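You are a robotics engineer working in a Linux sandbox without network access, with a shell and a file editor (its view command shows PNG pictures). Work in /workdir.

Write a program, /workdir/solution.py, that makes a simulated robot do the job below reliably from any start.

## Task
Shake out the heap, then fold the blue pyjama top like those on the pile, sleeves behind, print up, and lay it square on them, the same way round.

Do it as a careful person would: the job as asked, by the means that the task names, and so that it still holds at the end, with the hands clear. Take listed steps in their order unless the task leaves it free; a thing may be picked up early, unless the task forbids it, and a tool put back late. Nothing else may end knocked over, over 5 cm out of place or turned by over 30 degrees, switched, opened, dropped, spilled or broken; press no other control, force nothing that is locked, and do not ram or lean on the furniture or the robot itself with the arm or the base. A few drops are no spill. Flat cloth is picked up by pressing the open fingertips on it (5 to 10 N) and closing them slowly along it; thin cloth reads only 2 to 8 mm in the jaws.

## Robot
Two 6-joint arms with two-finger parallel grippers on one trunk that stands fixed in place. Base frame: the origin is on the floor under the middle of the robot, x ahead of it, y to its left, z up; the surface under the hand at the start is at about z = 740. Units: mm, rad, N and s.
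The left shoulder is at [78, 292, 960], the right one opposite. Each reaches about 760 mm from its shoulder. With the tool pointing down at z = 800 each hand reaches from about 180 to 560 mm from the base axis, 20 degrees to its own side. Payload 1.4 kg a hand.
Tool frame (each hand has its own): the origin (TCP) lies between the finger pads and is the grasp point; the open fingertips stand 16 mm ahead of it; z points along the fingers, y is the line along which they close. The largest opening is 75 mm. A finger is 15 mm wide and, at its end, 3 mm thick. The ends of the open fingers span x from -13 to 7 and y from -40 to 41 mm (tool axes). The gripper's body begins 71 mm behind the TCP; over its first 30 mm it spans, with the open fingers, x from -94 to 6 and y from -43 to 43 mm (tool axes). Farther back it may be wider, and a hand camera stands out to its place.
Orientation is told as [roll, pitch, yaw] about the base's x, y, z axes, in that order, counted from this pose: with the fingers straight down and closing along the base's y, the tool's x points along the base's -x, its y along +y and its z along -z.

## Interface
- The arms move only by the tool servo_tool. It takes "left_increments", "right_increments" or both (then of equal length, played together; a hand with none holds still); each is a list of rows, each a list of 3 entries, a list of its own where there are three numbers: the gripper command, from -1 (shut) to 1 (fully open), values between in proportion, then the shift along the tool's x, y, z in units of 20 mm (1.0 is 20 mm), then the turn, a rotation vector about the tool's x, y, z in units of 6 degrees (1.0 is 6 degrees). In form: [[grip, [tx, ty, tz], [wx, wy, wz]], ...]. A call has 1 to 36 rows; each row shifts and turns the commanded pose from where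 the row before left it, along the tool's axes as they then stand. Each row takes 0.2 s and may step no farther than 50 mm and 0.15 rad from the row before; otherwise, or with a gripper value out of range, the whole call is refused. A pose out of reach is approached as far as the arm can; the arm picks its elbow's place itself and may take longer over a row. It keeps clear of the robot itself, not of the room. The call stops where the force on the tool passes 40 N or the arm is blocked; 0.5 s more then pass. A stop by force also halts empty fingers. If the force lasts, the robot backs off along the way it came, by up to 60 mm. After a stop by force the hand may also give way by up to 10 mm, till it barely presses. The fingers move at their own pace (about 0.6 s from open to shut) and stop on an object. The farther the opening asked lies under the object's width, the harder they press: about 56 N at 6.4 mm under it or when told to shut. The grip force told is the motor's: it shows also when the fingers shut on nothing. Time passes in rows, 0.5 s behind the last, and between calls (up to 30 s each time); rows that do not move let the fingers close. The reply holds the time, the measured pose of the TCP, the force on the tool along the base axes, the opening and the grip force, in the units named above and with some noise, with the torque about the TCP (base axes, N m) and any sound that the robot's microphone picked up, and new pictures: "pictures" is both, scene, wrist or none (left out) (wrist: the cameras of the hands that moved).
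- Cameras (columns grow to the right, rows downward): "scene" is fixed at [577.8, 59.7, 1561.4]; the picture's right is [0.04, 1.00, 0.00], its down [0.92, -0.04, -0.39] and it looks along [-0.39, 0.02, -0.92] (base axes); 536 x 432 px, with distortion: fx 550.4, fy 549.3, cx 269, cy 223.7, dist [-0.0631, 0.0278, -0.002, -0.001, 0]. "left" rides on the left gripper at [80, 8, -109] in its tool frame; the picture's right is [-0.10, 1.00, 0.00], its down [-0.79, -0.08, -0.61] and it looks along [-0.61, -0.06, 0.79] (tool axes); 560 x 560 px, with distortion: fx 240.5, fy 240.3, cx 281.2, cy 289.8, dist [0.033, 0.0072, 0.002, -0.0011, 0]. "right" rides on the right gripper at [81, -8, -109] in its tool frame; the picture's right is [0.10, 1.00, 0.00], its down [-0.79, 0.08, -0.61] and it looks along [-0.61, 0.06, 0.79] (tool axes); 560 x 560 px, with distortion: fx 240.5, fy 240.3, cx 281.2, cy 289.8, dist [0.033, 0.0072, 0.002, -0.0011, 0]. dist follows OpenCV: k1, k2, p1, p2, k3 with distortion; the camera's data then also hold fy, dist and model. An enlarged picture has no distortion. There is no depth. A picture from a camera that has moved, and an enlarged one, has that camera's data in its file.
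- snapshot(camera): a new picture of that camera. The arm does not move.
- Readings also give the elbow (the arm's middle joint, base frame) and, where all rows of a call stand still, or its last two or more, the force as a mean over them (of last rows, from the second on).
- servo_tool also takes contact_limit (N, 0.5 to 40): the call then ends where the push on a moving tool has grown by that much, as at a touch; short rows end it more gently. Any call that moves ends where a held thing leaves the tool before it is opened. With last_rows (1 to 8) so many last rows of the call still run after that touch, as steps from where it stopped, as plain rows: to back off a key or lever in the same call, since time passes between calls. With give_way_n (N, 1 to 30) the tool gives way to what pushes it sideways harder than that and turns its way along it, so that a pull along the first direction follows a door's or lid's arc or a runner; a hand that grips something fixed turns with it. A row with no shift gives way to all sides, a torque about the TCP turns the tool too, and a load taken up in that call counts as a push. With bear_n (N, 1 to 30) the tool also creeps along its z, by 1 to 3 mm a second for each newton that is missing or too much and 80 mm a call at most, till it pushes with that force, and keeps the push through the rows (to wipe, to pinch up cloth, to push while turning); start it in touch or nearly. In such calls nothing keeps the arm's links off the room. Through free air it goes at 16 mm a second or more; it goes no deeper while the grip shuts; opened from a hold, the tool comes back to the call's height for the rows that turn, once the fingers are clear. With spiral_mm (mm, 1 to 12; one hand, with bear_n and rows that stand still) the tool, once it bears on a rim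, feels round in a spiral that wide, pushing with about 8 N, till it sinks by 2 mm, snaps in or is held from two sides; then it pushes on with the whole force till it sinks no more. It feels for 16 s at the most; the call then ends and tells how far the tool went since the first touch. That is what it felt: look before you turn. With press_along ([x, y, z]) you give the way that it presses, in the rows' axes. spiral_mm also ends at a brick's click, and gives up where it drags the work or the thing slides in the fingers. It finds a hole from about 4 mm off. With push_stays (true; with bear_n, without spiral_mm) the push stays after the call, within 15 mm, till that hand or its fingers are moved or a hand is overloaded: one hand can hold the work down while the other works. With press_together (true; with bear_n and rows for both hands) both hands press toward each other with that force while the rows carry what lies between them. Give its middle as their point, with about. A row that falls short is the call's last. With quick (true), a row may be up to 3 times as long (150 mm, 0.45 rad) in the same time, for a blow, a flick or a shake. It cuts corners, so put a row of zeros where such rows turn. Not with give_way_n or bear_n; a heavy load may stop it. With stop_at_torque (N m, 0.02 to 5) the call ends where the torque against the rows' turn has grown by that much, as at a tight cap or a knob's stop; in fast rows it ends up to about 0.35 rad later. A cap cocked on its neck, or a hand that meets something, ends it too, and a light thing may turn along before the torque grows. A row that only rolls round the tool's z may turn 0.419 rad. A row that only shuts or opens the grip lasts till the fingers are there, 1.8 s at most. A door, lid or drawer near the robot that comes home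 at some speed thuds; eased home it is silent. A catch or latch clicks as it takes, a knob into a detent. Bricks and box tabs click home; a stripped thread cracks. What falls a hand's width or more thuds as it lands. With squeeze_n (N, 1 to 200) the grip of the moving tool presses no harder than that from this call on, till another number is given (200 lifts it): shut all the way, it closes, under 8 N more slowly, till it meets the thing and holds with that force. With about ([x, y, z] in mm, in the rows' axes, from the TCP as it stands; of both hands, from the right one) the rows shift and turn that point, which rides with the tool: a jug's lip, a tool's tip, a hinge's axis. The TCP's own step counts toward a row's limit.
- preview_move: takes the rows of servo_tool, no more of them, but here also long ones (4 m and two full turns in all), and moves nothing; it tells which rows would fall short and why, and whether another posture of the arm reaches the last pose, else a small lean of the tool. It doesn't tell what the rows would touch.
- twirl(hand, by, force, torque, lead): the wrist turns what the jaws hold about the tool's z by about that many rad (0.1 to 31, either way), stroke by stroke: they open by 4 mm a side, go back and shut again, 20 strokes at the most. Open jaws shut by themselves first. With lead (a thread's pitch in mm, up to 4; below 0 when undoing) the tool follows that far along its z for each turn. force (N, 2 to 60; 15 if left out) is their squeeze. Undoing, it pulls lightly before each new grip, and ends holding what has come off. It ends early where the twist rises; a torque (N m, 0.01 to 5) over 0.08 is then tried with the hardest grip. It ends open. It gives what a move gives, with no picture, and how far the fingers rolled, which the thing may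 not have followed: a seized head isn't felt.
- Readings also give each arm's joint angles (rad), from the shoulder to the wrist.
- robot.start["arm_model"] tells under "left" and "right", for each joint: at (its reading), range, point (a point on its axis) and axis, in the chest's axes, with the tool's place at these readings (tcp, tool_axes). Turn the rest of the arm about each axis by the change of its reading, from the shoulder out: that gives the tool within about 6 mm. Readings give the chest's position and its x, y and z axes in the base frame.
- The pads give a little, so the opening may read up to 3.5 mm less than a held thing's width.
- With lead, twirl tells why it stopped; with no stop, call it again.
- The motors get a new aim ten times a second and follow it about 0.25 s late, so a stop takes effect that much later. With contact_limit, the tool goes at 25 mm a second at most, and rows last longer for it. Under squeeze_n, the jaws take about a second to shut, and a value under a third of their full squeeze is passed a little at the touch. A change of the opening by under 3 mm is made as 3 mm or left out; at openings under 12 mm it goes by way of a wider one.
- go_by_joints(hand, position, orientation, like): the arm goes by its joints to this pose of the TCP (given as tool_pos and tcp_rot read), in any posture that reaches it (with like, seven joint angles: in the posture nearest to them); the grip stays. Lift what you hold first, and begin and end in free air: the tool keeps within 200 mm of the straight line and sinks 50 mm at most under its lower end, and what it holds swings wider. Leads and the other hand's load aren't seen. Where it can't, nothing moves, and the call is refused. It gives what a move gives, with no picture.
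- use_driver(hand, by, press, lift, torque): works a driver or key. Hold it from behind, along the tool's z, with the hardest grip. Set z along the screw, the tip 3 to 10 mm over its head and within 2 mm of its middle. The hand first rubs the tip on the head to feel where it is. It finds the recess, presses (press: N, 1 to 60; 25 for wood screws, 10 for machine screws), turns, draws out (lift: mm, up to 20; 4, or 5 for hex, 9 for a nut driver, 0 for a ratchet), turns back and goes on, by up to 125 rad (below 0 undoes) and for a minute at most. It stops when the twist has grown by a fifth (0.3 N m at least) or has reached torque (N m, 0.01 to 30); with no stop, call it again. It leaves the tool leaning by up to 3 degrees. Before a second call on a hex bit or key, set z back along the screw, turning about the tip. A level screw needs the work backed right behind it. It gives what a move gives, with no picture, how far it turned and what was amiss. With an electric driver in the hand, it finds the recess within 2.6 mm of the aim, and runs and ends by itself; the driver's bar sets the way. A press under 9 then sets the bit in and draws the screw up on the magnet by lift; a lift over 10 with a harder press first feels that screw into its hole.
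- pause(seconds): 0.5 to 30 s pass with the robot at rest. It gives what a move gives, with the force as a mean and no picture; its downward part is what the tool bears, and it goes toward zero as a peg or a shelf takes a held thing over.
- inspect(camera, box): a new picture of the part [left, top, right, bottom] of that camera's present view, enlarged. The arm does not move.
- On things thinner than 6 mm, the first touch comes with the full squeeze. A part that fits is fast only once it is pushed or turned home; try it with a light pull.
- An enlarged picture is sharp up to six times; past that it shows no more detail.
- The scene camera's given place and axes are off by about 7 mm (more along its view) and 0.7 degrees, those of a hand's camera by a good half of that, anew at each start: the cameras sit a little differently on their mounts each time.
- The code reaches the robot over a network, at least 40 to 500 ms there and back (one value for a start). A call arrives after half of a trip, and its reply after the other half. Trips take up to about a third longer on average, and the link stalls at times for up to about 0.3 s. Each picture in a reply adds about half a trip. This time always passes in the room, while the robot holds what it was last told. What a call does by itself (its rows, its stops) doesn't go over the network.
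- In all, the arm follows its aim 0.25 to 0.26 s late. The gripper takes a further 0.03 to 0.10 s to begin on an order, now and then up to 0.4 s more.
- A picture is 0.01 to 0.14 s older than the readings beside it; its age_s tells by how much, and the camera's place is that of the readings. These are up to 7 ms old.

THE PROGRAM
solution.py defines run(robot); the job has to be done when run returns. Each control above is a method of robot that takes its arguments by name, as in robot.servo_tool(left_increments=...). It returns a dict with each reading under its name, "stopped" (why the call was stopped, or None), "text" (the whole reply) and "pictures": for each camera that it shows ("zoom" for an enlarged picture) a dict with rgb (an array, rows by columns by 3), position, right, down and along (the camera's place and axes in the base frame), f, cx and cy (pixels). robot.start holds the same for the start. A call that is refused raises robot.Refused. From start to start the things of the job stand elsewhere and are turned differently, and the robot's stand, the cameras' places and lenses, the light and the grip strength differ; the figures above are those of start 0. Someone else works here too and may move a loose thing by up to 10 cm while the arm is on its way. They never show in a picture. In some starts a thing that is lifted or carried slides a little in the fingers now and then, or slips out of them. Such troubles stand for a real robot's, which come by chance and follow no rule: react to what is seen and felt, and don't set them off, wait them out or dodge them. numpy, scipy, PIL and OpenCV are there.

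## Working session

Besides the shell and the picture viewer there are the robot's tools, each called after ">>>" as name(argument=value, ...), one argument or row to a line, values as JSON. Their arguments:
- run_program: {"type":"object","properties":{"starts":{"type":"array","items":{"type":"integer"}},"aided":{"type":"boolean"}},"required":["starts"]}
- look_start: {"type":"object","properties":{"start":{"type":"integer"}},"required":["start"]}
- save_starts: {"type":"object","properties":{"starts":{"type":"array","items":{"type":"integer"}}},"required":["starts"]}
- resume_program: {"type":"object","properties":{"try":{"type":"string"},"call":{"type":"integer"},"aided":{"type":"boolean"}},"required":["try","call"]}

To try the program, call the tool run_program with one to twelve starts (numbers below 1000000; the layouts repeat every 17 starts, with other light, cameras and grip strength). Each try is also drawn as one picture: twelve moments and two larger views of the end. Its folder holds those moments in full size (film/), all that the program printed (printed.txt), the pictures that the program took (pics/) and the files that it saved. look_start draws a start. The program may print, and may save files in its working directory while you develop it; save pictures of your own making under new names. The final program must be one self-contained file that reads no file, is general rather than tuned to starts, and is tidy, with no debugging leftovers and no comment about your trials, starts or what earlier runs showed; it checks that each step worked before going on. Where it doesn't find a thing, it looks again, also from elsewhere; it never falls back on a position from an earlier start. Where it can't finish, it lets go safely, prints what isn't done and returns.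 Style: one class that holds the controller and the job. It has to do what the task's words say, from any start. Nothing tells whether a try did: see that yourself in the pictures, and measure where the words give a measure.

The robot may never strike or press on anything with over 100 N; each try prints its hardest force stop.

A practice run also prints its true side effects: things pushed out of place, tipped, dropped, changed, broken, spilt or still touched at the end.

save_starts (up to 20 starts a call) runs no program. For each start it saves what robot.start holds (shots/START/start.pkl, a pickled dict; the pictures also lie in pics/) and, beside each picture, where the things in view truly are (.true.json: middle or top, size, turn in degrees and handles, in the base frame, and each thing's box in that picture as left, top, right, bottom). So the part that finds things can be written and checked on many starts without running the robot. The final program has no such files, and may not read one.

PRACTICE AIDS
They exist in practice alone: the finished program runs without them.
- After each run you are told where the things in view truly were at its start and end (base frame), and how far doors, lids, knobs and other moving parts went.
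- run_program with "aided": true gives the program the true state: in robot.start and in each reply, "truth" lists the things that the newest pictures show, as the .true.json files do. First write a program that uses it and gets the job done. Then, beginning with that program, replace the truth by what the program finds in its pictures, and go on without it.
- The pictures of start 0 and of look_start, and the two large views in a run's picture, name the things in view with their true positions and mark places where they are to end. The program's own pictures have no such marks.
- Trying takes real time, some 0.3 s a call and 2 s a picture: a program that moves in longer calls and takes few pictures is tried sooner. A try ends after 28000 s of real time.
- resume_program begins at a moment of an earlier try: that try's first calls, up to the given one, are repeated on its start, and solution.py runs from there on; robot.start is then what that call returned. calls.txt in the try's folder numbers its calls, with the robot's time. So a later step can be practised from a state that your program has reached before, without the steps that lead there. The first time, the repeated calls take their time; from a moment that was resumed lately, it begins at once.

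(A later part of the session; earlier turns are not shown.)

```bash
cd /workdir; cat dev/c_eye.py dev/d_map.py
```

```text
    # --------------------------------------------------------------- cameras

    def view_of(self, camera, picture):
        """A picture with its lens and, for a hand's camera, the joints and the camera's seat on the tool."""
        left, _, right = np.linalg.svd(np.array([picture["right"], picture["down"], picture["along"]], float).T)
        view = dict(camera=camera, rgb=self.balanced(camera, picture["rgb"]), position=np.array(picture["position"], float),
                    rotation=left @ right, dist=np.array(picture.get("dist", np.zeros(5)), float),
                    lens=np.array([[picture["f"], 0, picture["cx"]],
                                   [0, picture.get("fy", picture["f"]), picture["cy"]], [0, 0, 1]], float))
        if camera in HANDS:
            position, rotation = self.read_pose(camera)
            view["joints"] = joints_for(camera, (position, rotation))
            view["seat"] = rotation.T @ (view["position"] - position), rotation.T @ view["rotation"]
        view["lines"] = self.find_lines(view)
        return view

    def balanced(self, camera, rgb):
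        """The picture with the pale surroundings of that camera's first picture as grey of value 1."""
        rgb = rgb.astype(np.float32)
        if camera not in self.white:
            value = rgb.mean(axis=2)
            self.white[camera] = np.median(rgb[value > np.percentile(value, 75)], axis=0)
        return rgb / self.white[camera]

    @staticmethod
    def rays(view, pixels):
        """Unit rays through pixels, in the camera's axes."""
        flat = cv2.undistortPoints(np.asarray(pixels, float).reshape(-1, 1, 2), view["lens"], view["dist"])
        rays = np.c_[flat.reshape(-1, 2), np.ones(len(flat))]
        return rays / np.linalg.norm(rays, axis=1)[:, None]

    @staticmethod
    def project(view, points):
        """Pixels at which points appear; far outside the picture for points that the lens doesn't cover."""
        local = (points - view["position"]) @ view["rotation"]
        depth = np.maximum(local[..., 2], 1e-3)
        x, y = local[..., 0] / depth, local[..., 1] / depth
        covered = x * x + y * y < 3.5
        x, y = np.where(covered, x, 2.0), np.where(covered, y, 2.0)
        k1, k2, p1, p2, k3 = view["dist"]
        r2 = x * x + y * y
        gain = 1 + r2 * (k1 + r2 * (k2 + r2 * k3))
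        u = view["lens"][0, 0] * (x * gain + 2 * p1 * x * y + p2 * (r2 + 2 * x * x)) + view["lens"][0, 2]
        v = view["lens"][1, 1] * (y * gain + p1 * (r2 + 2 * y * y) + 2 * p2 * x * y) + view["lens"][1, 2]
        return np.where(covered, u, -99).astype(np.float32), np.where(covered, v, -99).astype(np.float32)

    def find_lines(self, view):
        """Straight edges of the room: the rays to their two ends and their lengths in pixels."""
        rgb = cv2.GaussianBlur(view["rgb"], (0, 0), 0.8)
        grey = rgb.mean(axis=2)
        white = np.percentile(grey, 99)
        stretched = np.clip((grey / white - 0.25) * 340, 0, 255).astype(np.uint8)
        found = cv2.createLineSegmentDetector(0, 0.8, 0.6, 0.6).detect(stretched)[0]
        ends = np.zeros((0, 2, 2)) if found is None else found.reshape(-1, 2, 2)
        other = (rgb.max(axis=2) < 0.3 * white) | (rgb[..., 2] > 1.3 * rgb[..., 0])
        other = cv2.dilate(other.astype(np.uint8), np.ones((9, 9)))
        along = ends[:, :1] + (ends[:, 1:] - ends[:, :1]) * np.linspace(0, 1, 7)[:, None]
        on_other = ndimage.map_coordinates(other, [along[..., 1], along[..., 0]], order=0, mode="nearest")
        length = np.linalg.norm(ends[:, 0] - ends[:, 1], axis=1)
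        keep = (length > 18) & (on_other.mean(axis=1) < 0.5)
        if not keep.any():
            return np.zeros((0, 3)), np.zeros((0, 3)), np.zeros(0)
        return self.rays(view, ends[keep, 0]), self.rays(view, ends[keep, 1]), length[keep]

    @staticmethod
    def line_planes(view):
        """Normals of the planes through the camera and each line, and how far (rad) each may be off."""
        first, second, length = view["lines"]
        normals = np.cross(first, second)
        return normals / np.linalg.norm(normals, axis=1)[:, None], 0.002 + 0.35 / length

    def line_score(self, view, rotations, blur):
        """How well the lines run along the room's axes under each camera-to-room rotation."""
        normals, error = self.line_planes(view)
        off = np.abs(np.einsum("mij,nj->mni", rotations, normals)).min(axis=2)
        return (np.sqrt(view["lines"][2]) * np.exp(-0.5 * (off / np.hypot(error, blur)) ** 2)).sum(axis=1)

    def align(self, view, guess, leeway, blurs):
        """Refines a camera-to-room rotation on the lines; gives it with its information matrix."""
        normals, error = self.line_planes(view)
        rotation = guess
        for blur in blurs:
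            turned = normals @ rotation.T
            axis = np.abs(turned).argmin(axis=1)
            off, spread = turned[np.arange(len(turned)), axis], np.hypot(error, blur)
            weight = 1 / spread ** 2 / (1 + (off / spread / 2) ** 2) ** 2
            slope = np.cross(turned, np.eye(3)[axis])
            information = slope.T @ (slope * weight[:, None]) + np.eye(3) / leeway ** 2
            pull = slope.T @ (weight * off) + to_rotvec(rotation @ guess.T) / leeway ** 2
            rotation = from_rotvec(-np.linalg.solve(information, pull)) @ rotation
        return rotation, information

    def camera_pose(self, view, wrist_error, mount_error):
        position, rotation = pose_for(view["camera"], view["joints"] + wrist_error)
        seat = view["seat"][0] + self.seat_error[view["camera"]]
        return position + rotation @ seat, rotation @ from_rotvec(mount_error) @ view["seat"][1]

    def seat_camera(self, hand, views):
        """Finds where a camera truly sits on its hand from where the open fingertips show in its views."""
        views = [view for view in views if view["camera"] == hand]
        grey = np.max([cv2.GaussianBlur(view["rgb"].mean(axis=2), (0, 0), 0.6) for view in views], axis=0)
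        seat, rotation = views[0]["seat"]
        on_tool = dict(views[0], position=seat, rotation=from_rotvec(self.mount_error[hand]) @ rotation)
        tips = []
        for side in (-1, 1):
            grid = Frame((0, side * OPEN_TIP[1]), 0, (-35, 30), (-18, 18), 0.25)
            patch = cv2.remap(grey, *self.project(on_tool, grid.points(OPEN_TIP[2])), cv2.INTER_LINEAR)
            finger = grid.cells(patch <= (np.percentile(patch, 3) + np.percentile(patch, 80)) / 2)
            tips.append(at_height(grid.xy(*finger[finger[:, 0] > finger[:, 0].max() - 2].mean(axis=0)), OPEN_TIP[2]))
        scale = 2 * OPEN_TIP[1] / np.linalg.norm(tips[1] - tips[0])
        error = OPEN_TIP * (1, 0, 1) - scale * (np.mean(tips, axis=0) - seat) - seat
        if np.linalg.norm(error) < 20:
            self.seat_error[hand] = error

    def calibrate(self, views):
        """Finds the room's yaw and the offsets of the wrist joints from the room's straight lines."""
        views = [view for view in views if view["camera"] in HANDS and len(view["lines"][2]) > 10]
        span = np.radians(np.arange(-7.5, 7.6, 1.5))
        leans = from_rotvec(np.stack(np.meshgrid(span, span, [0.0]), -1).reshape(-1, 3))
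        yaws = np.arange(-45, 45, 1.5)
        tries = np.array([turn(2, -yaw) for yaw in yaws])[:, None] @ leans
        scores = [self.line_score(view, tries.reshape(-1, 3, 3) @ view["rotation"], 0.012).reshape(len(yaws), -1)
                  for view in views]
        yaw = yaws[np.argmax(ndimage.gaussian_filter1d(sum(score.max(axis=1) for score in scores), 1, mode="wrap"))]
        tries = (np.array([turn(2, -yaw - step) for step in np.arange(-6, 6.1, 1.5)])[:, None] @ leans).reshape(-1, 3, 3)
        measured = []
        for view in views:
            guesses = tries @ view["rotation"]
            best = np.argsort(-self.line_score(view, guesses, 0.012))[:6]
            fits = [self.align(view, guess, 0.07, (0.02, 0.012, 0.008, 0.004, 0.002, 0, 0)) for guess in guesses[best]]
            rotation, information = max(fits, key=lambda fit: self.line_score(view, fit[0][None], 0.002)[0])
            spread = np.linalg.inv(information) + np.eye(3) * np.radians(0.25) ** 2
            measured.append((view, rotation, np.linalg.cholesky(np.linalg.inv(spread)).T))

        def unpack(values, hand):
            own = values[1 + 6 * HANDS.index(hand):][:6]
            return np.r_[0, 0, 0, own[:3]], own[3:]

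        def misfit(values):
            parts = [values[1:] / np.radians([3, 3, 3, 0.4, 0.4, 0.4] * 2)]
            for view, rotation, weight in measured:
                modelled = turn(2, -values[0]) @ self.camera_pose(view, *unpack(values, view["camera"]))[1]
                off = weight @ to_rotvec(rotation @ modelled.T)
                parts.append(off / (1 + off @ off / 9) ** 0.4)
            return np.concatenate(parts)

        fit = least_squares(misfit, np.r_[yaw, np.zeros(12)], x_scale=np.r_[1, np.full(12, 0.02)])
        self.room_yaw = fit.x[0]
        for hand in HANDS:
            self.wrist_error[hand], self.mount_error[hand] = unpack(fit.x, hand)
            self.seat_camera(hand, views)

    def locate(self, view):
        """Gives a view its true place and axes."""
        to_room = turn(2, -self.room_yaw)
        if view["camera"] in HANDS:
            hand = view["camera"]
            _, rotation = self.camera_pose(view, self.wrist_error[hand], self.mount_error[hand])
            refined = to_room.T @ self.align(view, to_room @ rotation, 0.007, (0.015, 0.008, 0.004, 0.002, 0))[0]
            sag = to_rotvec(refined @ rotation.T)[:2] @ unit(np.degrees(view["joints"][0]) + 90)
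            wrist_error = self.wrist_error[hand] + [0, 0, 0, sag, 0, 0]
            view["position"] = self.camera_pose(view, wrist_error, self.mount_error[hand])[0]
            view["rotation"] = refined
        return view

    def picture(self, camera, box=None):
        if box is None:
            self.reply = self.robot.snapshot(camera=camera)
        else:
            self.reply = self.robot.inspect(camera=camera, box=list(box))
        return self.view_of(camera, next(iter(self.reply["pictures"].values())))

    @staticmethod
    def colours(view):
        """Masks of a picture: the blue top with its print, other coloured things, the robot's dark parts."""
        red, green, blue = cv2.GaussianBlur(view["rgb"], (0, 0), 0.7).transpose(2, 0, 1)
        top = (blue > 1.45 * red + 0.015) & (blue > 1.15 * green)
        top = ndimage.binary_fill_holes(cv2.morphologyEx(top.astype(np.uint8), cv2.MORPH_CLOSE, np.ones((3, 3))))
        brightest, dullest = np.maximum(np.maximum(red, green), blue), np.minimum(np.minimum(red, green), blue)
        other = ~top & (brightest > 1.5 * dullest + 0.03)
        dark = cv2.morphologyEx((~top & ~other & (brightest < 0.4)).astype(np.uint8), cv2.MORPH_OPEN, np.ones((4, 4)))
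        return top, other, cv2.dilate(dark, np.ones((7, 7))) > 0

    def blue_cells(self, view, grid, z):
        """Which cells of a grid at height z a view shows, and which of them are blue."""
        top, _, dark = self.colours(view)
        u, v = self.project(view, grid.points(z))
        seen = cv2.remap((~dark).astype(np.uint8), u, v, cv2.INTER_NEAREST) > 0
        return seen, cv2.remap(top.astype(np.float32), u, v, cv2.INTER_LINEAR, borderMode=cv2.BORDER_REPLICATE) > 0.5

    def outline_shift(self, view, outline, point):
        """How far an outline (grid, mask, z) lies off near a point in a close view, and how well it then fits."""
        grid, mask, z = outline
        patch = Frame(point, 0, (-40, 40), (-40, 40), 1.0)
        seen, blue = self.blue_cells(view, patch, z)
        wider = Frame(point, 0, (-64, 64), (-64, 64), 1.0)
        cells = (grid.st(wider.points(z)) - (grid.s[0], grid.t[0])) / grid.cell
        known = ndimage.map_coordinates(mask.astype(np.float32), cells.transpose(2, 0, 1), order=1)
        weight = seen * np.exp(-np.add.outer(patch.s ** 2, patch.t ** 2) / (2 * 22 ** 2))
        if weight.sum() < 300:
            return np.zeros(2), 1.0
        match = cv2.matchTemplate(2 * known - 1, (weight * (2 * blue - 1) / weight.sum()).astype(np.float32), cv2.TM_CCORR)
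        shifts = np.stack(np.meshgrid(*[np.arange(24, -25, -1.0)] * 2, indexing="ij"), axis=-1)
        best = np.unravel_index(np.argmax(match - 1.5e-4 * (shifts ** 2).sum(axis=2)), match.shape)
        return shifts[best], float(match[best])

    def silhouette(self, views, grid, z):
        """The cells of a grid at height z that are blue in every view that shows them."""
        blue, bare = np.zeros(grid.shape, bool), np.zeros(grid.shape, bool)
        for view in views:
            seen, is_top = self.blue_cells(view, grid, z)
            blue |= seen & is_top
            bare |= seen & ~is_top
        labels, count = ndimage.label(ndimage.binary_opening(blue & ~bare))
        if count == 0:
            return np.zeros(grid.shape, bool)
        return ndimage.binary_fill_holes(labels == 1 + np.argmax(np.bincount(labels.ravel())[1:]))

    def look(self, centre, hands=HANDS):
        """Moves hands to where their cameras overlook a place, and gives their located views."""
        poses = {}
        for hand in hands:
            offset = centre - ARM_BASE[hand][:2]
            radius = np.clip(np.linalg.norm(offset) - 260, 200, 420)
            poses[hand] = self.carrying(hand, radial_pose(hand, radius, bearing(offset), 1110, 0)[0], bearing(offset), 27)
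        self.move(poses, by_joints=True, settle=1, pictures="wrist")
        return [self.locate(self.view_of(hand, self.reply["pictures"][hand])) for hand in hands]
```

```bash
cd /workdir; cat dev/e_hand.py dev/z_dev.py dev/exp3.py
```

```text
    # ---------------------------------------------------------------- grasps

    def azimuth(self, hand, point):
        return bearing(np.asarray(point)[:2] - ARM_BASE[hand][:2])

    def eased(self, hand, pose, slack=0.07):
        """The pose, leant and turned toward the arm's own plane as far as needed to fit."""
        if self.fits(hand, pose, slack):
            return pose
        outward = self.azimuth(hand, pose[0])
        untwist = wrap(outward - bearing(pose[1][:, 1]) + 90)
        options = sorted((abs(lean) + 1.5 * abs(share * untwist), lean, share * untwist)
                         for lean in range(-30, 91, 2) for share in (0, 0.1, 0.2, 0.4, 0.7))
        for _, lean, twist in options:
            option = pose[0], turn(2, outward) @ turn(1, -lean) @ turn(2, twist - outward) @ pose[1]
            if self.fits(hand, option, slack):
                return option
        raise Unfinished("a place is out of the %s arm's reach" % hand)

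    def carrying(self, hand, position, heading, tilt=0.0, spin=0.0):
        return self.eased(hand, (np.array(position, float), attitude(heading, tilt, spin)))

    @staticmethod
    def on_tips(point, rotation):
        """The pose whose lowest fingertip edge is at a point."""
        position = np.array(point, float) - rotation @ FINGERTIPS
        return position + UP * 9 * abs(rotation[2, 0]), rotation

    @staticmethod
    def backed(pose, distance):
        return pose[0] - distance * pose[1][:, 2], pose[1]

    @staticmethod
    def raised(pose, height):
        return pose[0] + UP * height, pose[1]

    def touches(self, hand, point, closing=None, leeway=0.0, tilt=0.0):
        """(cost, pose) with both fingertips level at a point, closing along a bearing within some leeway."""
        outward = self.azimuth(hand, point)
        if closing is None:
            headings = [(0.3 * abs(off), outward + off) for off in range(-90, 91, 15)]
        else:
            headings = [(abs(off), outward + wrap(closing + side + off - outward))
                        for side in (90, -90) for off in np.arange(-leeway, leeway + 1, 10)]
        options = []
        for off, heading in headings:
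            for lean in sorted(range(-21, MAX_TOUCH_TILT + 1, 3), key=lambda lean: abs(lean - tilt)):
                pose = self.on_tips(point, attitude(heading, lean))
                if all(self.fits(hand, self.raised(pose, rise)) for rise in (-12, 40)):
                    options.append((0.6 * off + abs(lean - tilt) + 0.05 * abs(heading - outward), pose))
                    break
        return sorted(options, key=lambda option: option[0])

    def touching(self, hand, point, closing=None, leeway=0.0, tilt=0.0):
        options = self.touches(hand, point, closing, leeway, tilt)
        return options[0][1] if options else None

    def touching_both(self, options):
        """The best pair out of each hand's touches that keeps the arms apart, or None."""
        pairs = []
        for left_cost, left in options["left"]:
            for right_cost, right in options["right"]:
                gap = gap_between({"left": left, "right": right})
                if gap > 10:
                    pairs.append((left_cost + right_cost + max(50 - gap, 0), {"left": left, "right": right}))
        return min(pairs, key=lambda pair: pair[0])[1] if pairs else None

    def close_view(self, hand):
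        view = self.view_of(hand, self.reply["pictures"][hand])
        view["position"], view["rotation"] = self.camera_pose(view, self.wrist_error[hand], self.mount_error[hand])
        return view

    def pinch(self, grasps, outline, opening=40.0, hover=70.0, depth=12.0):
        """Presses the open fingertips on cloth and closes them along it, after a close look at its outline.

        Gives, for each hand that holds cloth, the shift by which the look corrected its place.
        """
        for hand in grasps:
            self.opening[hand] = opening
        if not self.move({hand: self.raised(pose, hover) for hand, pose in grasps.items()},
                         by_joints=True, settle=1, pictures="wrist"):
            return {}
        shifts, above = {}, {}
        for hand, (position, rotation) in grasps.items():
            shifts[hand], match = self.outline_shift(self.close_view(hand), outline, position + rotation @ FINGERTIPS)
            above[hand] = position + at_height(shifts[hand], 22), rotation
            self.note("shift", hand, shifts[hand], round(match, 2))
        if not self.move(above, step=30, settle=2):
            return {}
        paths = {}
        for hand in grasps:
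            position, rotation = self.aim(hand)
            aim = position + 0.7 * np.clip(position - self.pose(hand)[0], -12, 12) - UP * 22
            paths[hand] = [(aim - UP * sink, rotation, opening) for sink in (-4, 0.5 * depth, depth, depth)]
            paths[hand].append((aim - UP * depth, rotation, 0.0))
        self.play(paths)
        return {hand: shifts[hand] for hand in grasps if self.holds(hand)}

    def let_go(self, hands, opening=30.0, rise=70.0):
        self.jaws(hands, opening)
        self.move({hand: self.raised(self.aim(hand), rise) for hand in hands})

    def shake(self, hands, stroke, times):
        aims = {hand: self.aim(hand) for hand in hands}
        self.play({hand: [(position + share * stroke, rotation, 0.0) for share in [1, 0] * times]
                   for hand, (position, rotation) in aims.items()}, quick=True)

    def pair(self, frame, stations, toe_in=0.0, spin=0.0):
        """Poses of both hands side by side, for stations (s, fingertip height, distance apart, tilt) in a frame."""
        ways = {hand: [] for hand in HANDS}
        for s, height, width, tilt in stations:
            for hand, side in zip(HANDS, (1, -1)):
                point = at_height(frame.xy(s, side * width / 2), TABLE_Z + height)
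                heading, own_spin = frame.heading - side * toe_in, spin if np.isscalar(spin) else spin[hand]
                rotation = self.carrying(hand, point + UP * 12, heading, tilt, own_spin)[1]
                ways[hand].append(self.on_tips(point, rotation))
        return ways


import os, time, pickle
np.set_printoptions(precision=1, suppress=True, linewidth=200)
KNOWN = ['t', 'chest position', 'chest axes', 'stops so far'] + [h + '_' + k for h in HANDS for k in ('tool_pos', 'tcp_rot', 'ft_force', 'moment', 'finger_gap', 'gripper_force', 'joint angles', 'elbow', 'mean force')]
class Dev(TopFolder):
    def __init__(s, robot):
        s.logf = open('log.txt', 'w'); s.t0 = time.time(); s.nd = 0
        s.N = int(os.getcwd().split('start')[-1].split('_')[0])
        super().__init__(robot)
    def log(s, *a):
        s.logf.write(' '.join(str(x) for x in a) + '\n'); s.logf.flush()
    note = log
    def play(s, paths, **kw):
        ok = super().play(paths, **kw); L = s.reply
        if len(next(iter(paths.values()))) <= 36:
            s.log('t %.1f real %d' % (L['t'], time.time() - s.t0), [l for l in L['text'].split('\n') if l.split(':')[0] not in KNOWN and 'joints allow' not in l] or '',
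              *['| %s %s e%s F%s g%s' % (h[0], np.round(p[-1][0]).astype(int), np.round(s.pose(h)[0] - p[-1][0]).astype(int), np.round(L[h+'_ft_force']).astype(int), L[h+'_finger_gap']) for h, p in paths.items()])
        return ok
    def dump(s, name, views, **extra):
        s.nd += 1
        pickle.dump(dict(state={k: v for k, v in s.__dict__.items() if k not in ('robot', 'logf', 'reply')}, views=views, truth=s.reply.get('truth'), **extra), open('%02d_%s.pkl' % (s.nd, name), 'wb'))
class Exp(Dev):
    def survey(s):
        views = [s.view_of(c, p) for c, p in s.reply['pictures'].items() if c != 'scene']; s.truth_pile = None
        for l, r in [((330, -5, 1030, 12, 30), (330, -10, 1030, 12, -30)), ((380, -35, 1060, 23, -30), (320, -55, 1060, 15, 30)), ((220, -25, 1110, 32), (220, 25, 1110, 32))]:
            s.move(dict(left=radial_pose('left', *l), right=radial_pose('right', *r)), by_joints=True, settle=1, pictures='wrist')
            views += [s.view_of(c, p) for c, p in s.reply['pictures'].items()]
            for t in s.reply.get('truth', []):
                if 'orange' in t['name']: s.truth_pile = t
        s.calibrate(views)
        return [s.locate(v) for v in views]
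    def T(s):
        t = next((t for t in s.reply.get('truth', []) if t['name'].startswith('blue')), None)
        if t: s.log('   T', {k: v for k, v in t.items() if k not in ('name', 'box')})
    def see(s, name, frame, centre_s=190, z=744, hands=HANDS):
        views = s.look(frame.xy(centre_s, 0), hands); s.T()
        g = Frame(frame.origin, frame.heading, (centre_s - 350, centre_s + 350), (-350, 350))
        m = s.silhouette(views, g, z); s.dump(name, views, frame=(frame.origin, frame.heading))
        return g, m
    def cuffs(s, views, V):
        g = Frame((450, 0), 0, (-350, 350), (-550, 450)); P = g.cells(s.silhouette(views[2:], g, 744))
        H = cv2.convexHull(P.astype(np.float32))[:, 0]; D = np.linalg.norm(H[:, None] - H, axis=2); i, j = np.unravel_index(D.argmax(), D.shape)
        ends = sorted([g.xy(*H[i]), g.xy(*H[j])], key=lambda p: -p[1]); a = bearing(ends[0] - ends[1]); o = {}
        for h, e, sg, inset in zip(HANDS, ends, (1, -1), (V['linset'], 20)):
            o[h] = s.touches(h, at_height(e - sg * inset * unit(a), 743), a + 90 + (V['lturn'] if h == 'left' else 0), 60, 5)
        gr = s.touching_both(o); s.log('gap', gap_between(gr), 'closing', [round(wrap(bearing(gr[h][1][:, 1]) - a - 90, 180)) for h in HANDS])
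        return s.pinch(gr, opening=V['copen'], hover=120)
    def stretch(s, L, x, z, tilt, widths, toe):
        for w in widths:
            s.move(s.pair(L, [(x, z, w, tilt)], toe), settle=1)
            got = np.linalg.norm(np.subtract(*[s.pose(h)[0] + s.pose(h)[1] @ FINGERTIPS for h in HANDS])); s.log('width', w, got)
            if w - got > 22: break
        return min(w, got + 10)
    def fit(s, g, m):
        d = (ndimage.distance_transform_edt(~m) - ndimage.distance_transform_edt(m)) * g.cell
        pts = [(a, b) for a in range(220, 370, 15) for b in (-160, 160)] + [(387, b) for b in range(-130, 131, 20)] + [(0.37 * (abs(b) - 53), b) for b in (-120, -105, -90, -75, -60, 60, 75, 90, 105, 120)]
        pts = np.array(pts, float)
        def f(x):
            q = Frame(x[:2], x[2]).xy(pts[:, 0], pts[:, 1])
            return ndimage.map_coordinates(d, [(q[:, 0] - g.s[0]) / g.cell, (q[:, 1] - g.t[0]) / g.cell], order=1, mode='nearest')
        x = least_squares(lambda x: f(x - 1000), [1000., 1000, 1000], loss='soft_l1', f_scale=4, diff_step=5e-4).x - 1000
        s.log('fit', x, 'res', f(x).round().astype(int))
        return Frame(g.xy(x[0], x[1]), g.heading + x[2])
    def fold(s, h, F, a, b, opening=30, lift=0.7, roll=0, end=14, closing=None):
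        a, b = np.array(a, float), np.array(b, float); A, B = F.xy(*a), F.xy(*b); d = np.linalg.norm(B - A) / 2; go = bearing(B - A)
        start = s.on_tips(at_height(A, 742), attitude(go, roll)) if roll else None
        rolled = start is not None and s.fits(h, start)
        if not rolled: start = s.touching(h, at_height(A, 742), closing, 30)
        if start is None: s.log('UNREACH', A); return
        held = s.pinch({h: start}, opening=opening, hover=50); s.log('fold', h, a, b, 'rolled', rolled, held)
        way = []; head = bearing(start[1][:, 1]) - 90
        for k in np.linspace(0, np.pi, 7)[1:]:
            p = at_height(A + (B - A) * (1 - np.cos(k)) / 2, 742 + end * k / np.pi + lift * d * np.sin(k))
            R = attitude(go, roll * (1 - 1.9 * k / np.pi)) if rolled else s.carrying(h, p + UP * 12, head, 0)[1]
            way.append(s.on_tips(p, R))
        s.move({h: way}, step=35, settle=1)
        s.let_go([h], 25, 60)
    def park(s, h):
        s.move({h: radial_pose(h, 230, 0, 1090, 25)}, by_joints=True)
def run(robot):
    s = Exp(robot); V = VAR[s.N]; s.log(s.N, V)
    views = s.survey(); held = s.cuffs(views, V); s.log('held', held)
    L = Frame((0, -40), 0)
    s.move({h: s.raised(s.aim(h), 120) for h in HANDS})
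    s.move(s.pair(L, [(450, 260, 350, 30)], 15)); w = s.stretch(L, 440, 350, 35, (420, 460, 500), 15); s.shake(HANDS, -80 * UP, 2)
    s.move(s.pair(L, [(620, 280, w, 55), (560, 160, w, 40), (420, 70, w, 20), (335, 15, w, 5)], 15), step=40)
    s.let_go(HANDS)
    g, m = s.see('flap', L, 450); P = g.cells(m); P = P[P[:, 0] > P[:, 0].max() - 110]; o = {}; C = []
    for h, sg in zip(HANDS, (1, -1)):
        c = P[np.argmax(P[:, 0] + 0.8 * sg * P[:, 1])]; C.append(c - (V['hin'][0], sg * V['hin'][1]))
        o[h] = s.touches(h, at_height(L.xy(*C[-1]), 742), 90, 30)
    w = np.linalg.norm(C[0] - C[1]); s.log('hem', C, w)
    held = s.pinch(s.touching_both(o), opening=V['hopen1']); s.log('held', held)
    if len(held) < 2: return
    s.move(s.pair(L, [(560, 150, w - 10, 30), (440, 400, w - 10, 45)], 10)); w = s.stretch(L, 400, 450, 50, (w + 10,), 10); s.shake(HANDS, -80 * UP, 2); robot.snapshot(camera='scene')
    x = V['x']
    s.move(s.pair(L, [(x, 410, w, 45), (x + 20, 330, w, 35), (x + 190, 150, w, 25), (645, 14, w, 33)], 10), step=V['lstep'], settle=1)
    s.let_go(HANDS, 25, 70)
    F = Frame(L.xy(645 + V['hin'][0] - 387, 0), 0)
    g, m = s.see('flat', F); F = s.fit(g, m)
    for h, sg in zip(HANDS, (1, -1)):
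        P = F.st(g.xy(*g.cells(m).T)); Q = P[(P[:, 0] < 230)]; Q = Q[sg * Q[:, 1] > (sg * Q[:, 1]).max() - 20]
        a = np.array([np.clip(Q[:, 0].mean(), 80, 170), sg * ((sg * Q[:, 1]).max() - 18)])
        edge = lambda at: (sg * P[abs(P[:, 0] - at) < 5, 1]).max() - 14
        s.park('right' if h == 'left' else 'left'); W = 2 * V['T']
        jobs = dict(s=(a, (a[0], sg * W - a[1]), V['roll']), h=((350, sg * edge(350)), (350, sg * (W - 10 - edge(350))), 0), m=((215, sg * edge(215)), (215, sg * (W - edge(215))), 0))
        for n, key in enumerate(V['order']):
            A, B, roll = jobs[key]; s.fold(h, F, A, B, roll=roll, closing=90, lift=V['lift'], opening=V['sopen'])
            if h == 'right' or n == len(V['order']) - 1: s.see('side', F, hands=[h])
    s.park('left')
    s.fold('right', F, (370, 0), (V['hem'], 0), opening=V['hopen'], end=25, closing=90, lift=V['hlift'])
    g, m = s.see('hem', F, 120, 750); P = g.cells(m); far = np.percentile(P[abs(P[:, 1]) < 30, 0], 99); mid = np.median(P[P[:, 0] > far - 60, 1]); s.log('size', P.min(0), P.max(0), far, mid)
    s.park('left')
    h = 'right'; gp = s.touching(h, at_height(F.xy(far - V['tin'], mid), 744), F.heading + V['tclose'], 10)
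    s.log('held', s.pinch({h: gp}, opening=V['topen'], depth=14)); spin = wrap(bearing(gp[1][:, 1]) - 90 - F.heading); s.log('spin', spin)
    s.move({h: [s.carrying(h, at_height(F.xy(a, mid), 756 + z), F.heading, 0, spin) for a, z in ((far - 40, 100), (far - 130, 200), (far - 150, 300))]}, step=35, settle=1)
    s.move(dict(left=radial_pose('left', 260, -45, 1000, 45)), by_joints=True, pictures='both'); s.park('left')
    p = s.truth_pile; c = p['yaw'] + 90; Q = Frame(np.array(p['centre'][:2]) + 115 * unit(c), c + 180)
    s.move({h: s.carrying(h, at_height(Q.xy(0, 0), 756 + 300), c, 0, spin)}, by_joints=True, step=30, settle=2, pictures='wrist')
    way = [s.on_tips(at_height(Q.xy(a, 0), 782 + z), s.carrying(h, at_height(Q.xy(a, 0), 795 + z), c, t * V['pt'], spin)[1]) for a, z, t in ((5, 215, .15), (70, 185, .3), (150, 120, .6), (200, 55, .8), (215, 14, 1))]
    s.move({h: way}, step=25, settle=1, pictures='wrist')
    s.jaws([h], 22); s.move({h: [s.backed(s.aim(h), 40), s.raised(s.backed(s.aim(h), 40), 80)]})
    ctr = np.array(p['centre'][:2]); r = np.linalg.norm(ctr - ARM_BASE[h][:2]); az = s.azimuth(h, ctr)
    s.move({h: s.carrying(h, radial_pose(h, r - 100, az, 1040, 0)[0], az, 10)}, by_joints=True, settle=1, pictures='wrist'); s.T()
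    s.dump('end', [s.locate(s.view_of(h, s.reply['pictures'][h]))], frame=(Q.origin, Q.heading))
B = dict(linset=14, lturn=0, copen=35, hin=(20, 22), hopen1=35, x=290, lstep=40, T=90, roll=0, order='sh', lift=0.7, sopen=30, hem=84, hopen=75, hlift=0.7, tin=14, tclose=0, topen=50, pt=55)
VAR = {3: dict(B), 5: dict(B, lturn=-40, roll=30, hopen=35, pt=20), 11: dict(B, order='hs', hopen=50, x=340, tclose=90, topen=35, pt=40), 14: dict(B, order='m', lturn=-40, topen=70, tin=25),
       15: dict(B, order='hs', roll=30, x=250, hopen=35, pt=0), 20: dict(B, lturn=-40, order='ms', x=340, lift=0.5, hlift=0.5, topen=35, tin=8), 22: dict(B, order='s', roll=30, hin=(16, 30), hopen=50, pt=35),
       28: dict(B, lturn=-40, order='sh', lift=0.9, hlift=0.9, hopen=35, tclose=90, topen=60, tin=20, pt=30),
       8: dict(B, order='m', sopen=50, lstep=25, hopen=35, pt=30), 13: dict(B, lturn=-40, order='hs', sopen=20, lstep=48, hopen=60, topen=70, tin=22, pt=0), 4: dict(B, lturn=-20, order='sh', roll=30, hopen=50, x=250), 12: dict(B, order='sm', hopen=35, topen=35, tin=8, pt=30)}
```

View /workdir/start0/pics/000_scene.png

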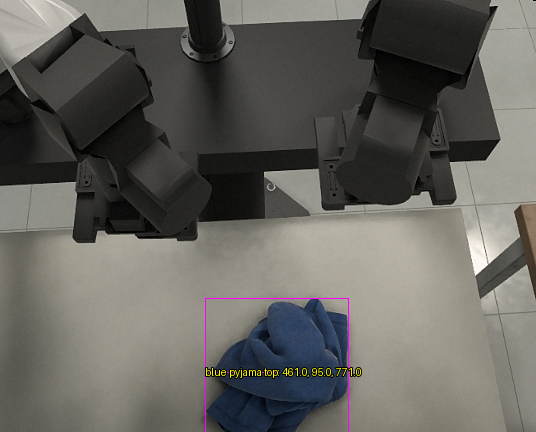

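```bash
cd /workdir; cat dev/stage.py dev/off.py dev/fake.py dev/show.py; ls runs | head -100; ls runs/015_start13; cat runs/015_start13/log.txt | cut -c1-600 | head -80
```

```text
exec(open('/workdir/dev/off.py').read())
# usage: stage.py run 'starts' 'names' [res] [cols]
run=sys.argv[1]; starts=sys.argv[2].split(',') if sys.argv[2]!='*' else sorted([d.split('start')[1] for d in glob.glob(f'runs/{run}_start*')],key=int); names=sys.argv[3].split(','); res=float(sys.argv[4]) if len(sys.argv)>4 else 2
ims=[]
for k in starts:
    for n in names:
        fs=sorted(glob.glob(f'runs/{run}_start{k}/[0-9]*_{n}.pkl'))
        if not fs: ims.append(np.zeros((10,10,3),np.uint8)); continue
        for f in fs:
            s,d=revive(f); F=Frame(*d['frame']); sr,tr,z=((-60,290),(-175,175),785) if n.startswith('end') else ((200,720),(-310,310),744) if n=='flap' and run=='013' else ((-90,450),(-310,310),744)
            g=Frame(F.origin,F.heading,sr,tr,res*(0.62 if n.startswith('end') else 1)); P=g.points(z); acc=0; W=0
            for v in d['views']:
                u,w=s.project(v,P); ok=cv2.remap((~s.colours(v)[2]).astype(np.uint8),u,w,cv2.INTER_NEAREST)*1e9/np.linalg.norm(P-v['position'],axis=-1)**3; ok=(ok/10)**8+1e-30*(u>0)
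                acc=acc+cv2.remap(v['rgb'],u,w,cv2.INTER_CUBIC)*ok[...,None]; W=W+ok
            im=((acc/np.maximum(W,1e-40)[...,None]).clip(0,2)**0.8*215).clip(0,255).astype(np.uint8)
            c=lambda a,b:(int((b-tr[0])/g.cell),int((a-sr[0])/g.cell))
            if n!='flap': cv2.rectangle(im,c(0,-95),c(229,95),(255,60,60),1)
            ims.append(label(im[::-1,::-1],f'{k} {os.path.basename(f)[:-4]}'))
save('tmp/a.png',grid(ims,int(sys.argv[5]) if len(sys.argv)>5 else 6))
import sys, glob, pickle, time, os; sys.path.insert(0,'/workdir/dev')
from vis import grid, label, save
src=''.join(open(f).read() for f in sorted(glob.glob('/workdir/dev/[a-y]_*.py'))); exec(compile(src,'core','exec'))
np.set_printoptions(precision=1, suppress=True, linewidth=200)
def revive(path):
    d=pickle.load(open(glob.glob(path)[0],'rb')); s=TopFolder.__new__(TopFolder); s.seat_error={h:np.zeros(3) for h in HANDS}; s.__dict__.update(d['state']); return s,d
def plane(box,res,z):
    X,Y=np.meshgrid(np.arange(box[1],box[0],-res),np.arange(box[3],box[2],-res),indexing='ij'); return np.stack([X,Y,np.full(X.shape,z)],-1).astype(float)
def mosaic(s,views,box,res,z=740):
    P=plane(box,res,z); acc=np.zeros(P.shape); W=np.zeros(P.shape[:2])
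    for v in views:
        u,w=s.project(v,P); im=cv2.remap(v['rgb'],u,w,cv2.INTER_LINEAR)*190
        ok=cv2.erode(((v['rgb'].max(-1)>0.36)|(v['rgb'].max(-1)>1.5*v['rgb'].min(-1)+0.02)).astype(np.uint8),np.ones((5,5)))
        ok=cv2.remap(ok,u,w,cv2.INTER_NEAREST)*1e9/np.linalg.norm(P-v['position'],axis=-1)**3
        acc+=im*ok[...,None]; W+=ok
    return (acc/np.maximum(W,1e-6)[...,None]).clip(0,255).astype(np.uint8)

def u8(v): return (v['rgb']*190).clip(0,255).astype(np.uint8)
def top(s,v,box,res,z=742): return cv2.remap(u8(v),*s.project(v,plane(box,res,z)),cv2.INTER_LINEAR)
def px(p,box,res): return (int(round((box[3]-p[1])/res)),int(round((box[1]-p[0])/res)))
"""dry run of solution.py against a kinematic stand-in with recorded pictures (catches crashes only)"""
import sys, os, pickle, numpy as np
from scipy.spatial.transform import Rotation as Rot
N=int(sys.argv[1]); d=f'/workdir/tmp/dry_start{N}'; os.makedirs(d,exist_ok=True); os.chdir(d)
G={}; exec(compile(open('/workdir/solution.py').read(),'solution.py','exec'),G)
import cv2
st=pickle.load(open(f'/workdir/shots/{N%17}/start.pkl','rb')); R0=np.diag([-1.,1,-1])
class Fake:
    class Refused(Exception): pass
    def __init__(s):
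        s.start=st; s.p={h:(np.array(st[h+'_tool_pos']),Rot.from_euler('xyz',st[h+'_tcp_rot']).as_matrix()@R0) for h in ('left','right')}; s.t=0; s.g=dict(left=75,right=75)
    def rep(s,cams=()):
        r=dict(st,text='',stopped=None,t=s.t,pictures={c:st['pictures'][c] for c in cams},truth=[dict(name='orange',centre=[423,-600,771],yaw=-116)])
        for h,(p,R) in s.p.items(): r[h+'_tool_pos']=p.tolist(); r[h+'_tcp_rot']=Rot.from_matrix(R@R0).as_euler('xyz').tolist(); r[h+'_finger_gap']=max(3,s.g[h])
        return r
    def servo_tool(s,pictures=None,quick=False,**k):
        for h in s.p:
            rows=k.get(h+'_increments')
            if not rows: continue
            assert len(rows)<=36; p,R=s.p[h]
            for g,t,w in rows:
                assert np.linalg.norm(t)*20<=(150 if quick else 50) and np.linalg.norm(w)*np.radians(6)<=(.45 if quick else .15),(t,w)
                p=p+R@np.array(t)*20; R=R@Rot.from_rotvec(np.array(w)*np.radians(6)).as_matrix(); s.g[h]=(g+1)*37.5
                q=G['joints_for'](h,(p,R))
                if q is None or (q<G['JOINT_MIN']).any() or (q>G['JOINT_MAX']).any(): print('ROW OUT',s.t,h,p.round(),None if q is None else q.round(2))
            s.p[h]=p,R; n=len(rows)
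        s.t+=n*.2+.5
        return s.rep(dict(both=('scene','left','right'),wrist=('left','right'),scene=('scene',)).get(pictures,()))
    def snapshot(s,camera): return s.rep([camera])
def sil(self,views,g,z):
    P=g.points(z); x,y=P[...,0],P[...,1]; self.k=getattr(self,'k',0)+1
    if self.k==1: return ((x-450+y-80)/90)**2+((x-450-y+80)/160)**2<1
    if self.k==2: return (x>350)&(x<560)&(abs(y+50)<200)
    if self.k>=6: return (x>285)&(x<514)&(abs(y+50)<95)
    return ((x>285)&(x<672)&(abs(y+50)<160))|((x>340)&(x<450)&(abs(y+50)<230))
G['TopFolder'].silhouette=sil; G['TopFolder'].calibrate=lambda s,v:None; G['TopFolder'].locate=lambda s,v:v;  G['TopFolder'].find_lines=lambda s,v:v
f=Fake(); G['run'](f); print(N,'ok t',round(f.t))
import sys; sys.path.insert(0,'dev')
from vis import *
# usage: show.py cols height pattern[:slice] ...
cols,h=int(sys.argv[1]),int(sys.argv[2]); sel=[]
for a in sys.argv[3:]:
    pat,_,sl=a.partition('@'); fs=sorted(glob.glob('runs/'+pat))
    if sl: fs=eval('np.atleast_1d(np.array(fs)[%s])'%sl)
    sel+=list(fs)
save('tmp/a.png',grid([label(cv2.imread(f)[...,::-1],f[9:].replace('/pics','').replace('.png','').replace('start','')) for f in sel],cols,h=h))
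002_start1
003_start0
004_start0
004_start1
004_start10
004_start11
004_start2
004_start3
004_start4
004_start5
004_start6
004_start7
004_start8
004_start9
005_start4
006_start0
006_start10
006_start13
006_start5
007_start0
007_start10
007_start11
007_start13
007_start14
007_start4
007_start5
007_start8
008_start0
008_start10
008_start11
008_start12
008_start13
008_start14
008_start15
008_start3
008_start4
008_start5
008_start6
008_start8
009_start10
009_start11
009_start13
009_start14
009_start21
009_start22
009_start27
009_start3
009_start39
009_start4
009_start5
009_start8
010_start0
010_start1
010_start2
010_start3
010_start4
010_start5
010_start6
010_start7
010_start8
011_start10
011_start11
011_start12
011_start13
011_start14
011_start15
011_start16
011_start9
012_start0
013_start0
013_start11
013_start14
013_start15
013_start20
013_start22
013_start28
013_start3
013_start31
013_start32
013_start4
013_start5
014_start0
014_start3
014_start4
014_start5
015_start11
015_start12
015_start13
015_start14
015_start15
015_start20
015_start22
015_start28
015_start3
015_start4
015_start5
015_start8
01_flap.pkl
02_flat.pkl
03_side.pkl
04_side.pkl
05_side.pkl
06_hem.pkl
07_end.pkl
calls.txt
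film
film.png
log.txt
pics
printed.txt
solution.py
13 {'linset': 14, 'lturn': -40, 'copen': 35, 'hin': (20, 22), 'hopen1': 35, 'x': 290, 'lstep': 48, 'T': 90, 'roll': 0, 'order': 'hs', 'lift': 0.7, 'sopen': 20, 'hem': 84, 'hopen': 60, 'hlift': 0.7, 'tin': 22, 'tclose': 0, 'topen': 70, 'pt': 0}
t 2.4 real 4  | l [ 389  271 1030] e[-3  0 -7] F[ 2 -2 -2] g75.0 | r [ 385 -357 1030] e[-1  1 -9] F[-1  0 -3] g75.0
t 6.2 real 8  | l [ 371   82 1060] e[-2  2 -1] F[-3  3 -3] g75.0 | r [ 244 -562 1060] e[ 3 -1 -2] F[ 1  0 -1] g75.0
t 9.6 real 13  | l [ 259  207 1110] e[ 6 -1  2] F[ 1 -2  2] g75.0 | r [ 259 -207 1110] e[-2  1  3] F[ 1 -1  2] g75.0
gap 53.603870855256474 closing [-40, -20]
t 17.6 real 34  | l [415 171 880] e[-3 -5  6] F[ 2 -2  2] g35.0 | r [505  -3 879] e[ 2 -3  5] F[8 4 2] g35.0
t 19.5 real 39  | l [415 171 782] e[ 3 -6  7] F[1 0 1] g35.0 | r [505  -3 781] e[ 3 -1  8] F[0 0 2] g35.0
t 21.5 real 53  | l [413 175 743] e[10 -8 15] F[-2  0  8] g3.6 | r [503  -2 741] e[ 8  2 16] F[-5 -3  3] g3.1
held ['left', 'right']
t 22.8 real 67  | l [413 175 863] e[ 0 -2 -5] F[-2  0 -3] g3.6 | r [503  -2 861] e[  3  -1 -14] F[ 8  4 -1] g3.1
t 26.4 real 112  | l [ 440  138 1017] e[  0   1 -11] F[ 0  0 -3] g3.4 | r [ 440 -218 1017] e[ 3  1 -3] F[1 1 0] g3.0
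t 27.9 real 124  | l [ 429  173 1107] e[  1 -14  -6] F[-1 -3 -2] g3.4 | r [ 429 -253 1107] e[ 1  9 -6] F[ 2  3 -1] g3.0
width 420 395.92528544718255
t 29.4 real 136  | l [ 429  173 1107] e[  3 -14   7] F[-4 -2 -4] g3.5 | r [ 429 -253 1107] e[ 2  7 -1] F[-5  2 -4] g3.0
t 33.5 real 182  | l [331 164 771] e[ 13 -12   7] F[0 1 1] g3.5 | r [ 331 -244  771] e[5 6 2] F[-2  1  2] g3.0
t 39.2 real 216  | l [331 164 771] e[  9 -10   6] F[0 0 1] g30.6 | r [ 331 -244  771] e[5 2 1] F[-1  0  1] g30.0
t 40.3 real 224  | l [331 164 841] e[-1 -2  2] F[-6  3  0] g30.6 | r [ 331 -244  841] e[-2 -2 -9] F[-1  0 -4] g30.0
t 42.6 real 231  | l [ 254  131 1110] e[ 4 -2 -3] F[ 0 -1 -2] g30.6 | r [ 234 -184 1110] e[ 4  1 -2] F[ 0 -2 -5] g30.0
   T {'centre': [379.0, -13.0, 749.0], 'corners': [[534.0, -160.0, 747.0], [540.0, 154.0, 742.0], [300.0, 185.0, 749.0], [299.0, -232.0, 752.0]], 'top_z': 777.0, 'own_corners': [[540.0, 154.0, 742.0], [536.0, -141.0, 742.0], [323.0, -242.0, 757.0], [338.0, 187.0, 758.0]], 'lies_open': 0.6, 'neck': [405.0, -40.0, 746.0]}
hem [array([532., 166.]), array([532., -88.])] 254.0
t 46.5 real 235  | l [527 126 829] e[-4 -4  8] F[3 0 2] g35.5 | r [ 527 -128  829] e[-8  0  7] F[-12  -4  -1] g35.0
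t 48.0 real 237  | l [527 126 781] e[-3 -2  4] F[-4  1  1] g35.5 | r [ 527 -128  781] e[-3  1  9] F[-5 -1  1] g35.0
t 54.5 real 282  | l [530 128 744] e[ 5 -8 14] F[-5  0  4] g3.6 | r [ 529 -128  740] e[ 1  6 18] F[2 1 5] g4.7
held ['left', 'right']
t 57.4 real 306  | l [ 427   84 1156] e[ 3 -5 -8] F[-3  3 -8] g3.6 | r [ 427 -164 1156] e[-1  5 -8] F[-1 -2 -6] g4.3
t 58.7 real 313  | l [ 386   94 1205] e[  5 -10  -4] F[-1  0 -4] g3.6 | r [ 386 -174 1205] e[ 2  8 -6] F[ 1  1 -3] g4.3
width 264.0 244.53740235171406
t 60.3 real 322  | l [ 386   94 1205] e[ -1 -13   6] F[-2  3 -7] g3.6 | r [ 386 -174 1205] e[3 8 4] F[-2  0 -6] g4.3
t 64.9 real 353  | l [634  89 771] e[ -1 -10  10] F[ 6 -4  1] g3.6 | r [ 634 -169  771] e[-6  7  4] F[-12  -1   2] g4.3
t 66.1 real 359  | l [634  89 771] e[ 1 -6  9] F[-1  1  1] g24.6 | r [ 634 -169  771] e[-3  2  5] F[-5  0  0] g25.4
t 67.4 real 361  | l [634  89 841] e[ -6  -1 -14] F[11 -5 -1] g24.6 | r [ 634 -169  841] e[ -4   3 -14] F[-1  0 -2] g25.4
t 70.7 real 364  | l [ 268  126 1110] e[ 3 -3  0] F[2 1 1] g24.6 | r [ 249 -180 1110] e[ 5  2 -2] F[ 2 -1  0] g25.4
   T {'centre': [441.0, -45.0, 744.0], 'corners': [[648.0, -192.0, 743.0], [662.0, 107.0, 742.0], [328.0, 197.0, 746.0], [279.0, -197.0, 746.0]], 'top_z': 761.0, 'own_corners': [[662.0, 107.0, 742.0], [652.0, -171.0, 742.0], [352.0, -270.0, 748.0], [321.0, 188.0, 747.0]], 'lies_open': 0.95, 'neck': [252.0, -57.0, 727.0]}
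fit [-5.2 -8.3  1.2] res [ 14   7  15   7  15   7  15   7  16   8  14   8  16   8  15   9  17   9  18  11  -6 -11  -6  -5  -7  -8  -6  -7  -5  -3  -1  -2  -3  -9 -17 -18 -19 -20 -20 -13 -13 -12 -12 -11]
t 73.0 real 366  | r [ 290 -300 1090] e[-3  2 -1] F[1 2 2] g25.4
t 76.1 real 368  | l [609  94 809] e[-4 -3  6] F[ 4 -1  2] g19.6
t 77.4 real 369  | l [609  94 781] e[ 0 -5 12] F[0 1 2] g19.6
t 83.9 real 397  | l [609  98 738] e[ 7 -6 19] F[-4  0  4] g0.0
fold left [350. 135.] [350.  35.] rolled False []
t 86.3 real 406  | l [611  -1 772] e[1 5 6] F[-6  4  1] g0.0
t 87.3 real 407  | l [611  -1 772] e[0 5 6] F[-6  3  0] g25.0
t 88.5 real 408  | l [611  -1 832] e[ -2   6 -20] F[ 0 -1 -3] g25.0
t 91.0 real 410  | l [345 172 808] e[ 0 -1 -3] F[ 2 -2 -1] g20.0
t 92.3 real 411  | l [345 172 780] e[-1 -1  2] F[-3  2  0] g20.0
t 98.8 real 449  | l [346 173 745] e[ 3 -4 11] F[-1  0  8] g1.2
fold left [ 80.  218.9] [ 80.  -38.9] rolled False ['left']
t 100.5 real 459 ['stopped in row 3 (left hand): the held thing left the tool; the commanded pose is now the measured one'] | l [351 -85 772] e[ -3 219  49] F[1 0 0] g0.7
t 101.5 real 461  | l [348 133 821] e[0 0 0] F[1 0 0] g24.6
t 102.6 real 462  | l [348 133 881] e[-2  1 -6] F[-5  3 -2] g24.6
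t 104.9 real 464  | l [ 265  125 1110] e[ 0 -4 -5] F[ 1  1 -3] g24.6
   T {'centre': [443.0, -43.0, 743.0], 'corners': [[648.0, -192.0, 743.0], [666.0, 105.0, 743.0], [333.0, 199.0, 743.0], [279.0, -196.0, 747.0]], 'top_z': 762.0, 'own_corners': [[666.0, 105.0, 743.0], [652.0, -171.0, 742.0], [352.0, -270.0, 748.0], [326.0, 190.0, 744.0]], 'lies_open': 0.96, 'neck': [253.0, -51.0, 730.0]}
t 107.1 real 466  | l [ 290  300 1090] e[ 4 -1  3] F[ 2 -3  1] g24.6
t 110.2 real 468  | r [ 616 -170  809] e[-9 -3 -1] F[-12  -4   0] g20.3
t 111.5 real 470  | r [ 616 -170  781] e[-2 -1  5] F[-1  0  2] g20.3
t 118.0 real 507  | r [ 618 -169  743] e[ 1 -1 14] F[-5 -2  4] g2.0
fold right [ 350.  -129.1] [350.  -40.9] rolled False ['right']
t 120.4 real 524 ['stopped in row 6 (right hand): the held thing left the tool; the commanded pose is now the measured one'] | r [613 -85 773] e[-4 -7  5] F[0 0 0] g0.8
t 121.5 real 526  | r [610 -91 777] e[0 0 0] F[2 1 0] g24.8
t 122.8 real 526  | r [610 -91 837] e[ -3   0 -11] F[10  3 -1] g24.8
t 126.1 real 529  | r [ 243 -184 1110] e[2 1 2] F[ 1 -1 -2] g24.8
   T {'centre': [445.0, -43.0, 744.0], 'corners': [[639.0, -196.0, 750.0], [667.0, 106.0, 743.0], [333.0, 198.0, 744.0], [284.0, -197.0, 747.0]], 'top_z': 763.0, 'own_corners': [[667.0, 106.0, 743.0], [638.0, -177.0, 742.0], [363.0, -269.0, 749.0], [326.0, 189.0, 744.0]], 'lies_open': 0.95, 'neck': [253.0, -53.0, 731.0]}
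t 128.9 real 532  | r [ 364 -258  808] e[2 2 7] F[2 0 1] g19.8
t 130.2 real 532  | r [ 364 -258  780] e[3 2 6] F[-1  0  2] g19.8
t 136.7 real 573  | r [ 362 -260  742] e[ 2  4 14] F[-2  0 10] g0.3
fold right [  89.5 -211.7] [89.5 31.7] rolled False []
t 138.3 real 583 ['stopped in row 4 (right hand): the held thing left the tool; the commanded pose is now the measured one'] | r [359 -15 772] e[   2 -208   44] F[-1  0 -3] g0.0
t 139.4 real 583  | r [ 361 -222  816] e[1 0 0] F[ 2  0 -1] g25.0
t 140.5 real 584  | r [ 361 -222  876] e[-1  0 -7] F[ 0 -1 -3] g25.0
t 142.8 real 587  | r [ 243 -184 1110] e[ 2  3 -1] F[ 1 -2 -3] g25.0
   T {'centre': [444.0, -44.0, 743.0], 'corners': [[639.0, -196.0, 749.0], [667.0, 106.0, 743.0], [333.0, 198.0, 744.0], [283.0, -198.0, 746.0]], 'top_z': 763.0, 'own_corners': [[667.0, 106.0, 743.0], [638.0, -177.0, 742.0], [354.0, -270.0, 741.0], [326.0, 189.0, 744.0]], 'lies_open': 0.96, 'neck': [254.0, -53.0, 731.0]}
t 143.9 real 588  | l [ 290  300 1090] e[ 4 -1  3] F[ 0 -1  0] g24.6
t 147.3 real 591  | r [630 -40 808] e[-5  2  5] F[-9 -4  1] g60.1
t 148.6 real 592  | r [630 -40 780] e[-2  4 10] F[-7 -3  0] g60.1
t 152.1 real 610  | r [631 -43 739] e[ 7  6 19] F[-5 -2  3] g4.2
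fold right [370.   0.] [84.  0.] rolled False ['right']
t 155.8 real 633  | r [354 -47 783] e[ 2 -1  6] F[1 1 1] g4.0
t 156.9 real 640  | r [354 -47 783] e[2 0 5] F[2 0 1] g25.0
t 158.0 real 647  | r [354 -47 843] e[-3 -3 -8] F[-3 -3 -2] g25.0
t 160.7 real 652  | l [ 212  142 1110] e[ 6 -4 -1] F[ 1  1 -2] g24.6 | r [ 219 -179 1110] e[5 3 4] F[ 2 -1  3] g25.0
   T {'centre': [373.0, -48.0, 749.0], 'corners': [[330.0, -246.0, 742.0], [419.0, -250.0, 746.0], [439.0, 147.0, 748.0], [354.0, 194.0, 743.0]], 'top_z': 792.0, 'own_corners': [[449.0, -65.0, 761.0], [420.0, -87.0, 758.0], [364.0, -270.0, 741.0], [346.0, 186.0, 743.0]], 'lies_open': 0.5, 'neck': [254.0, -53.0, 736.0]}
```

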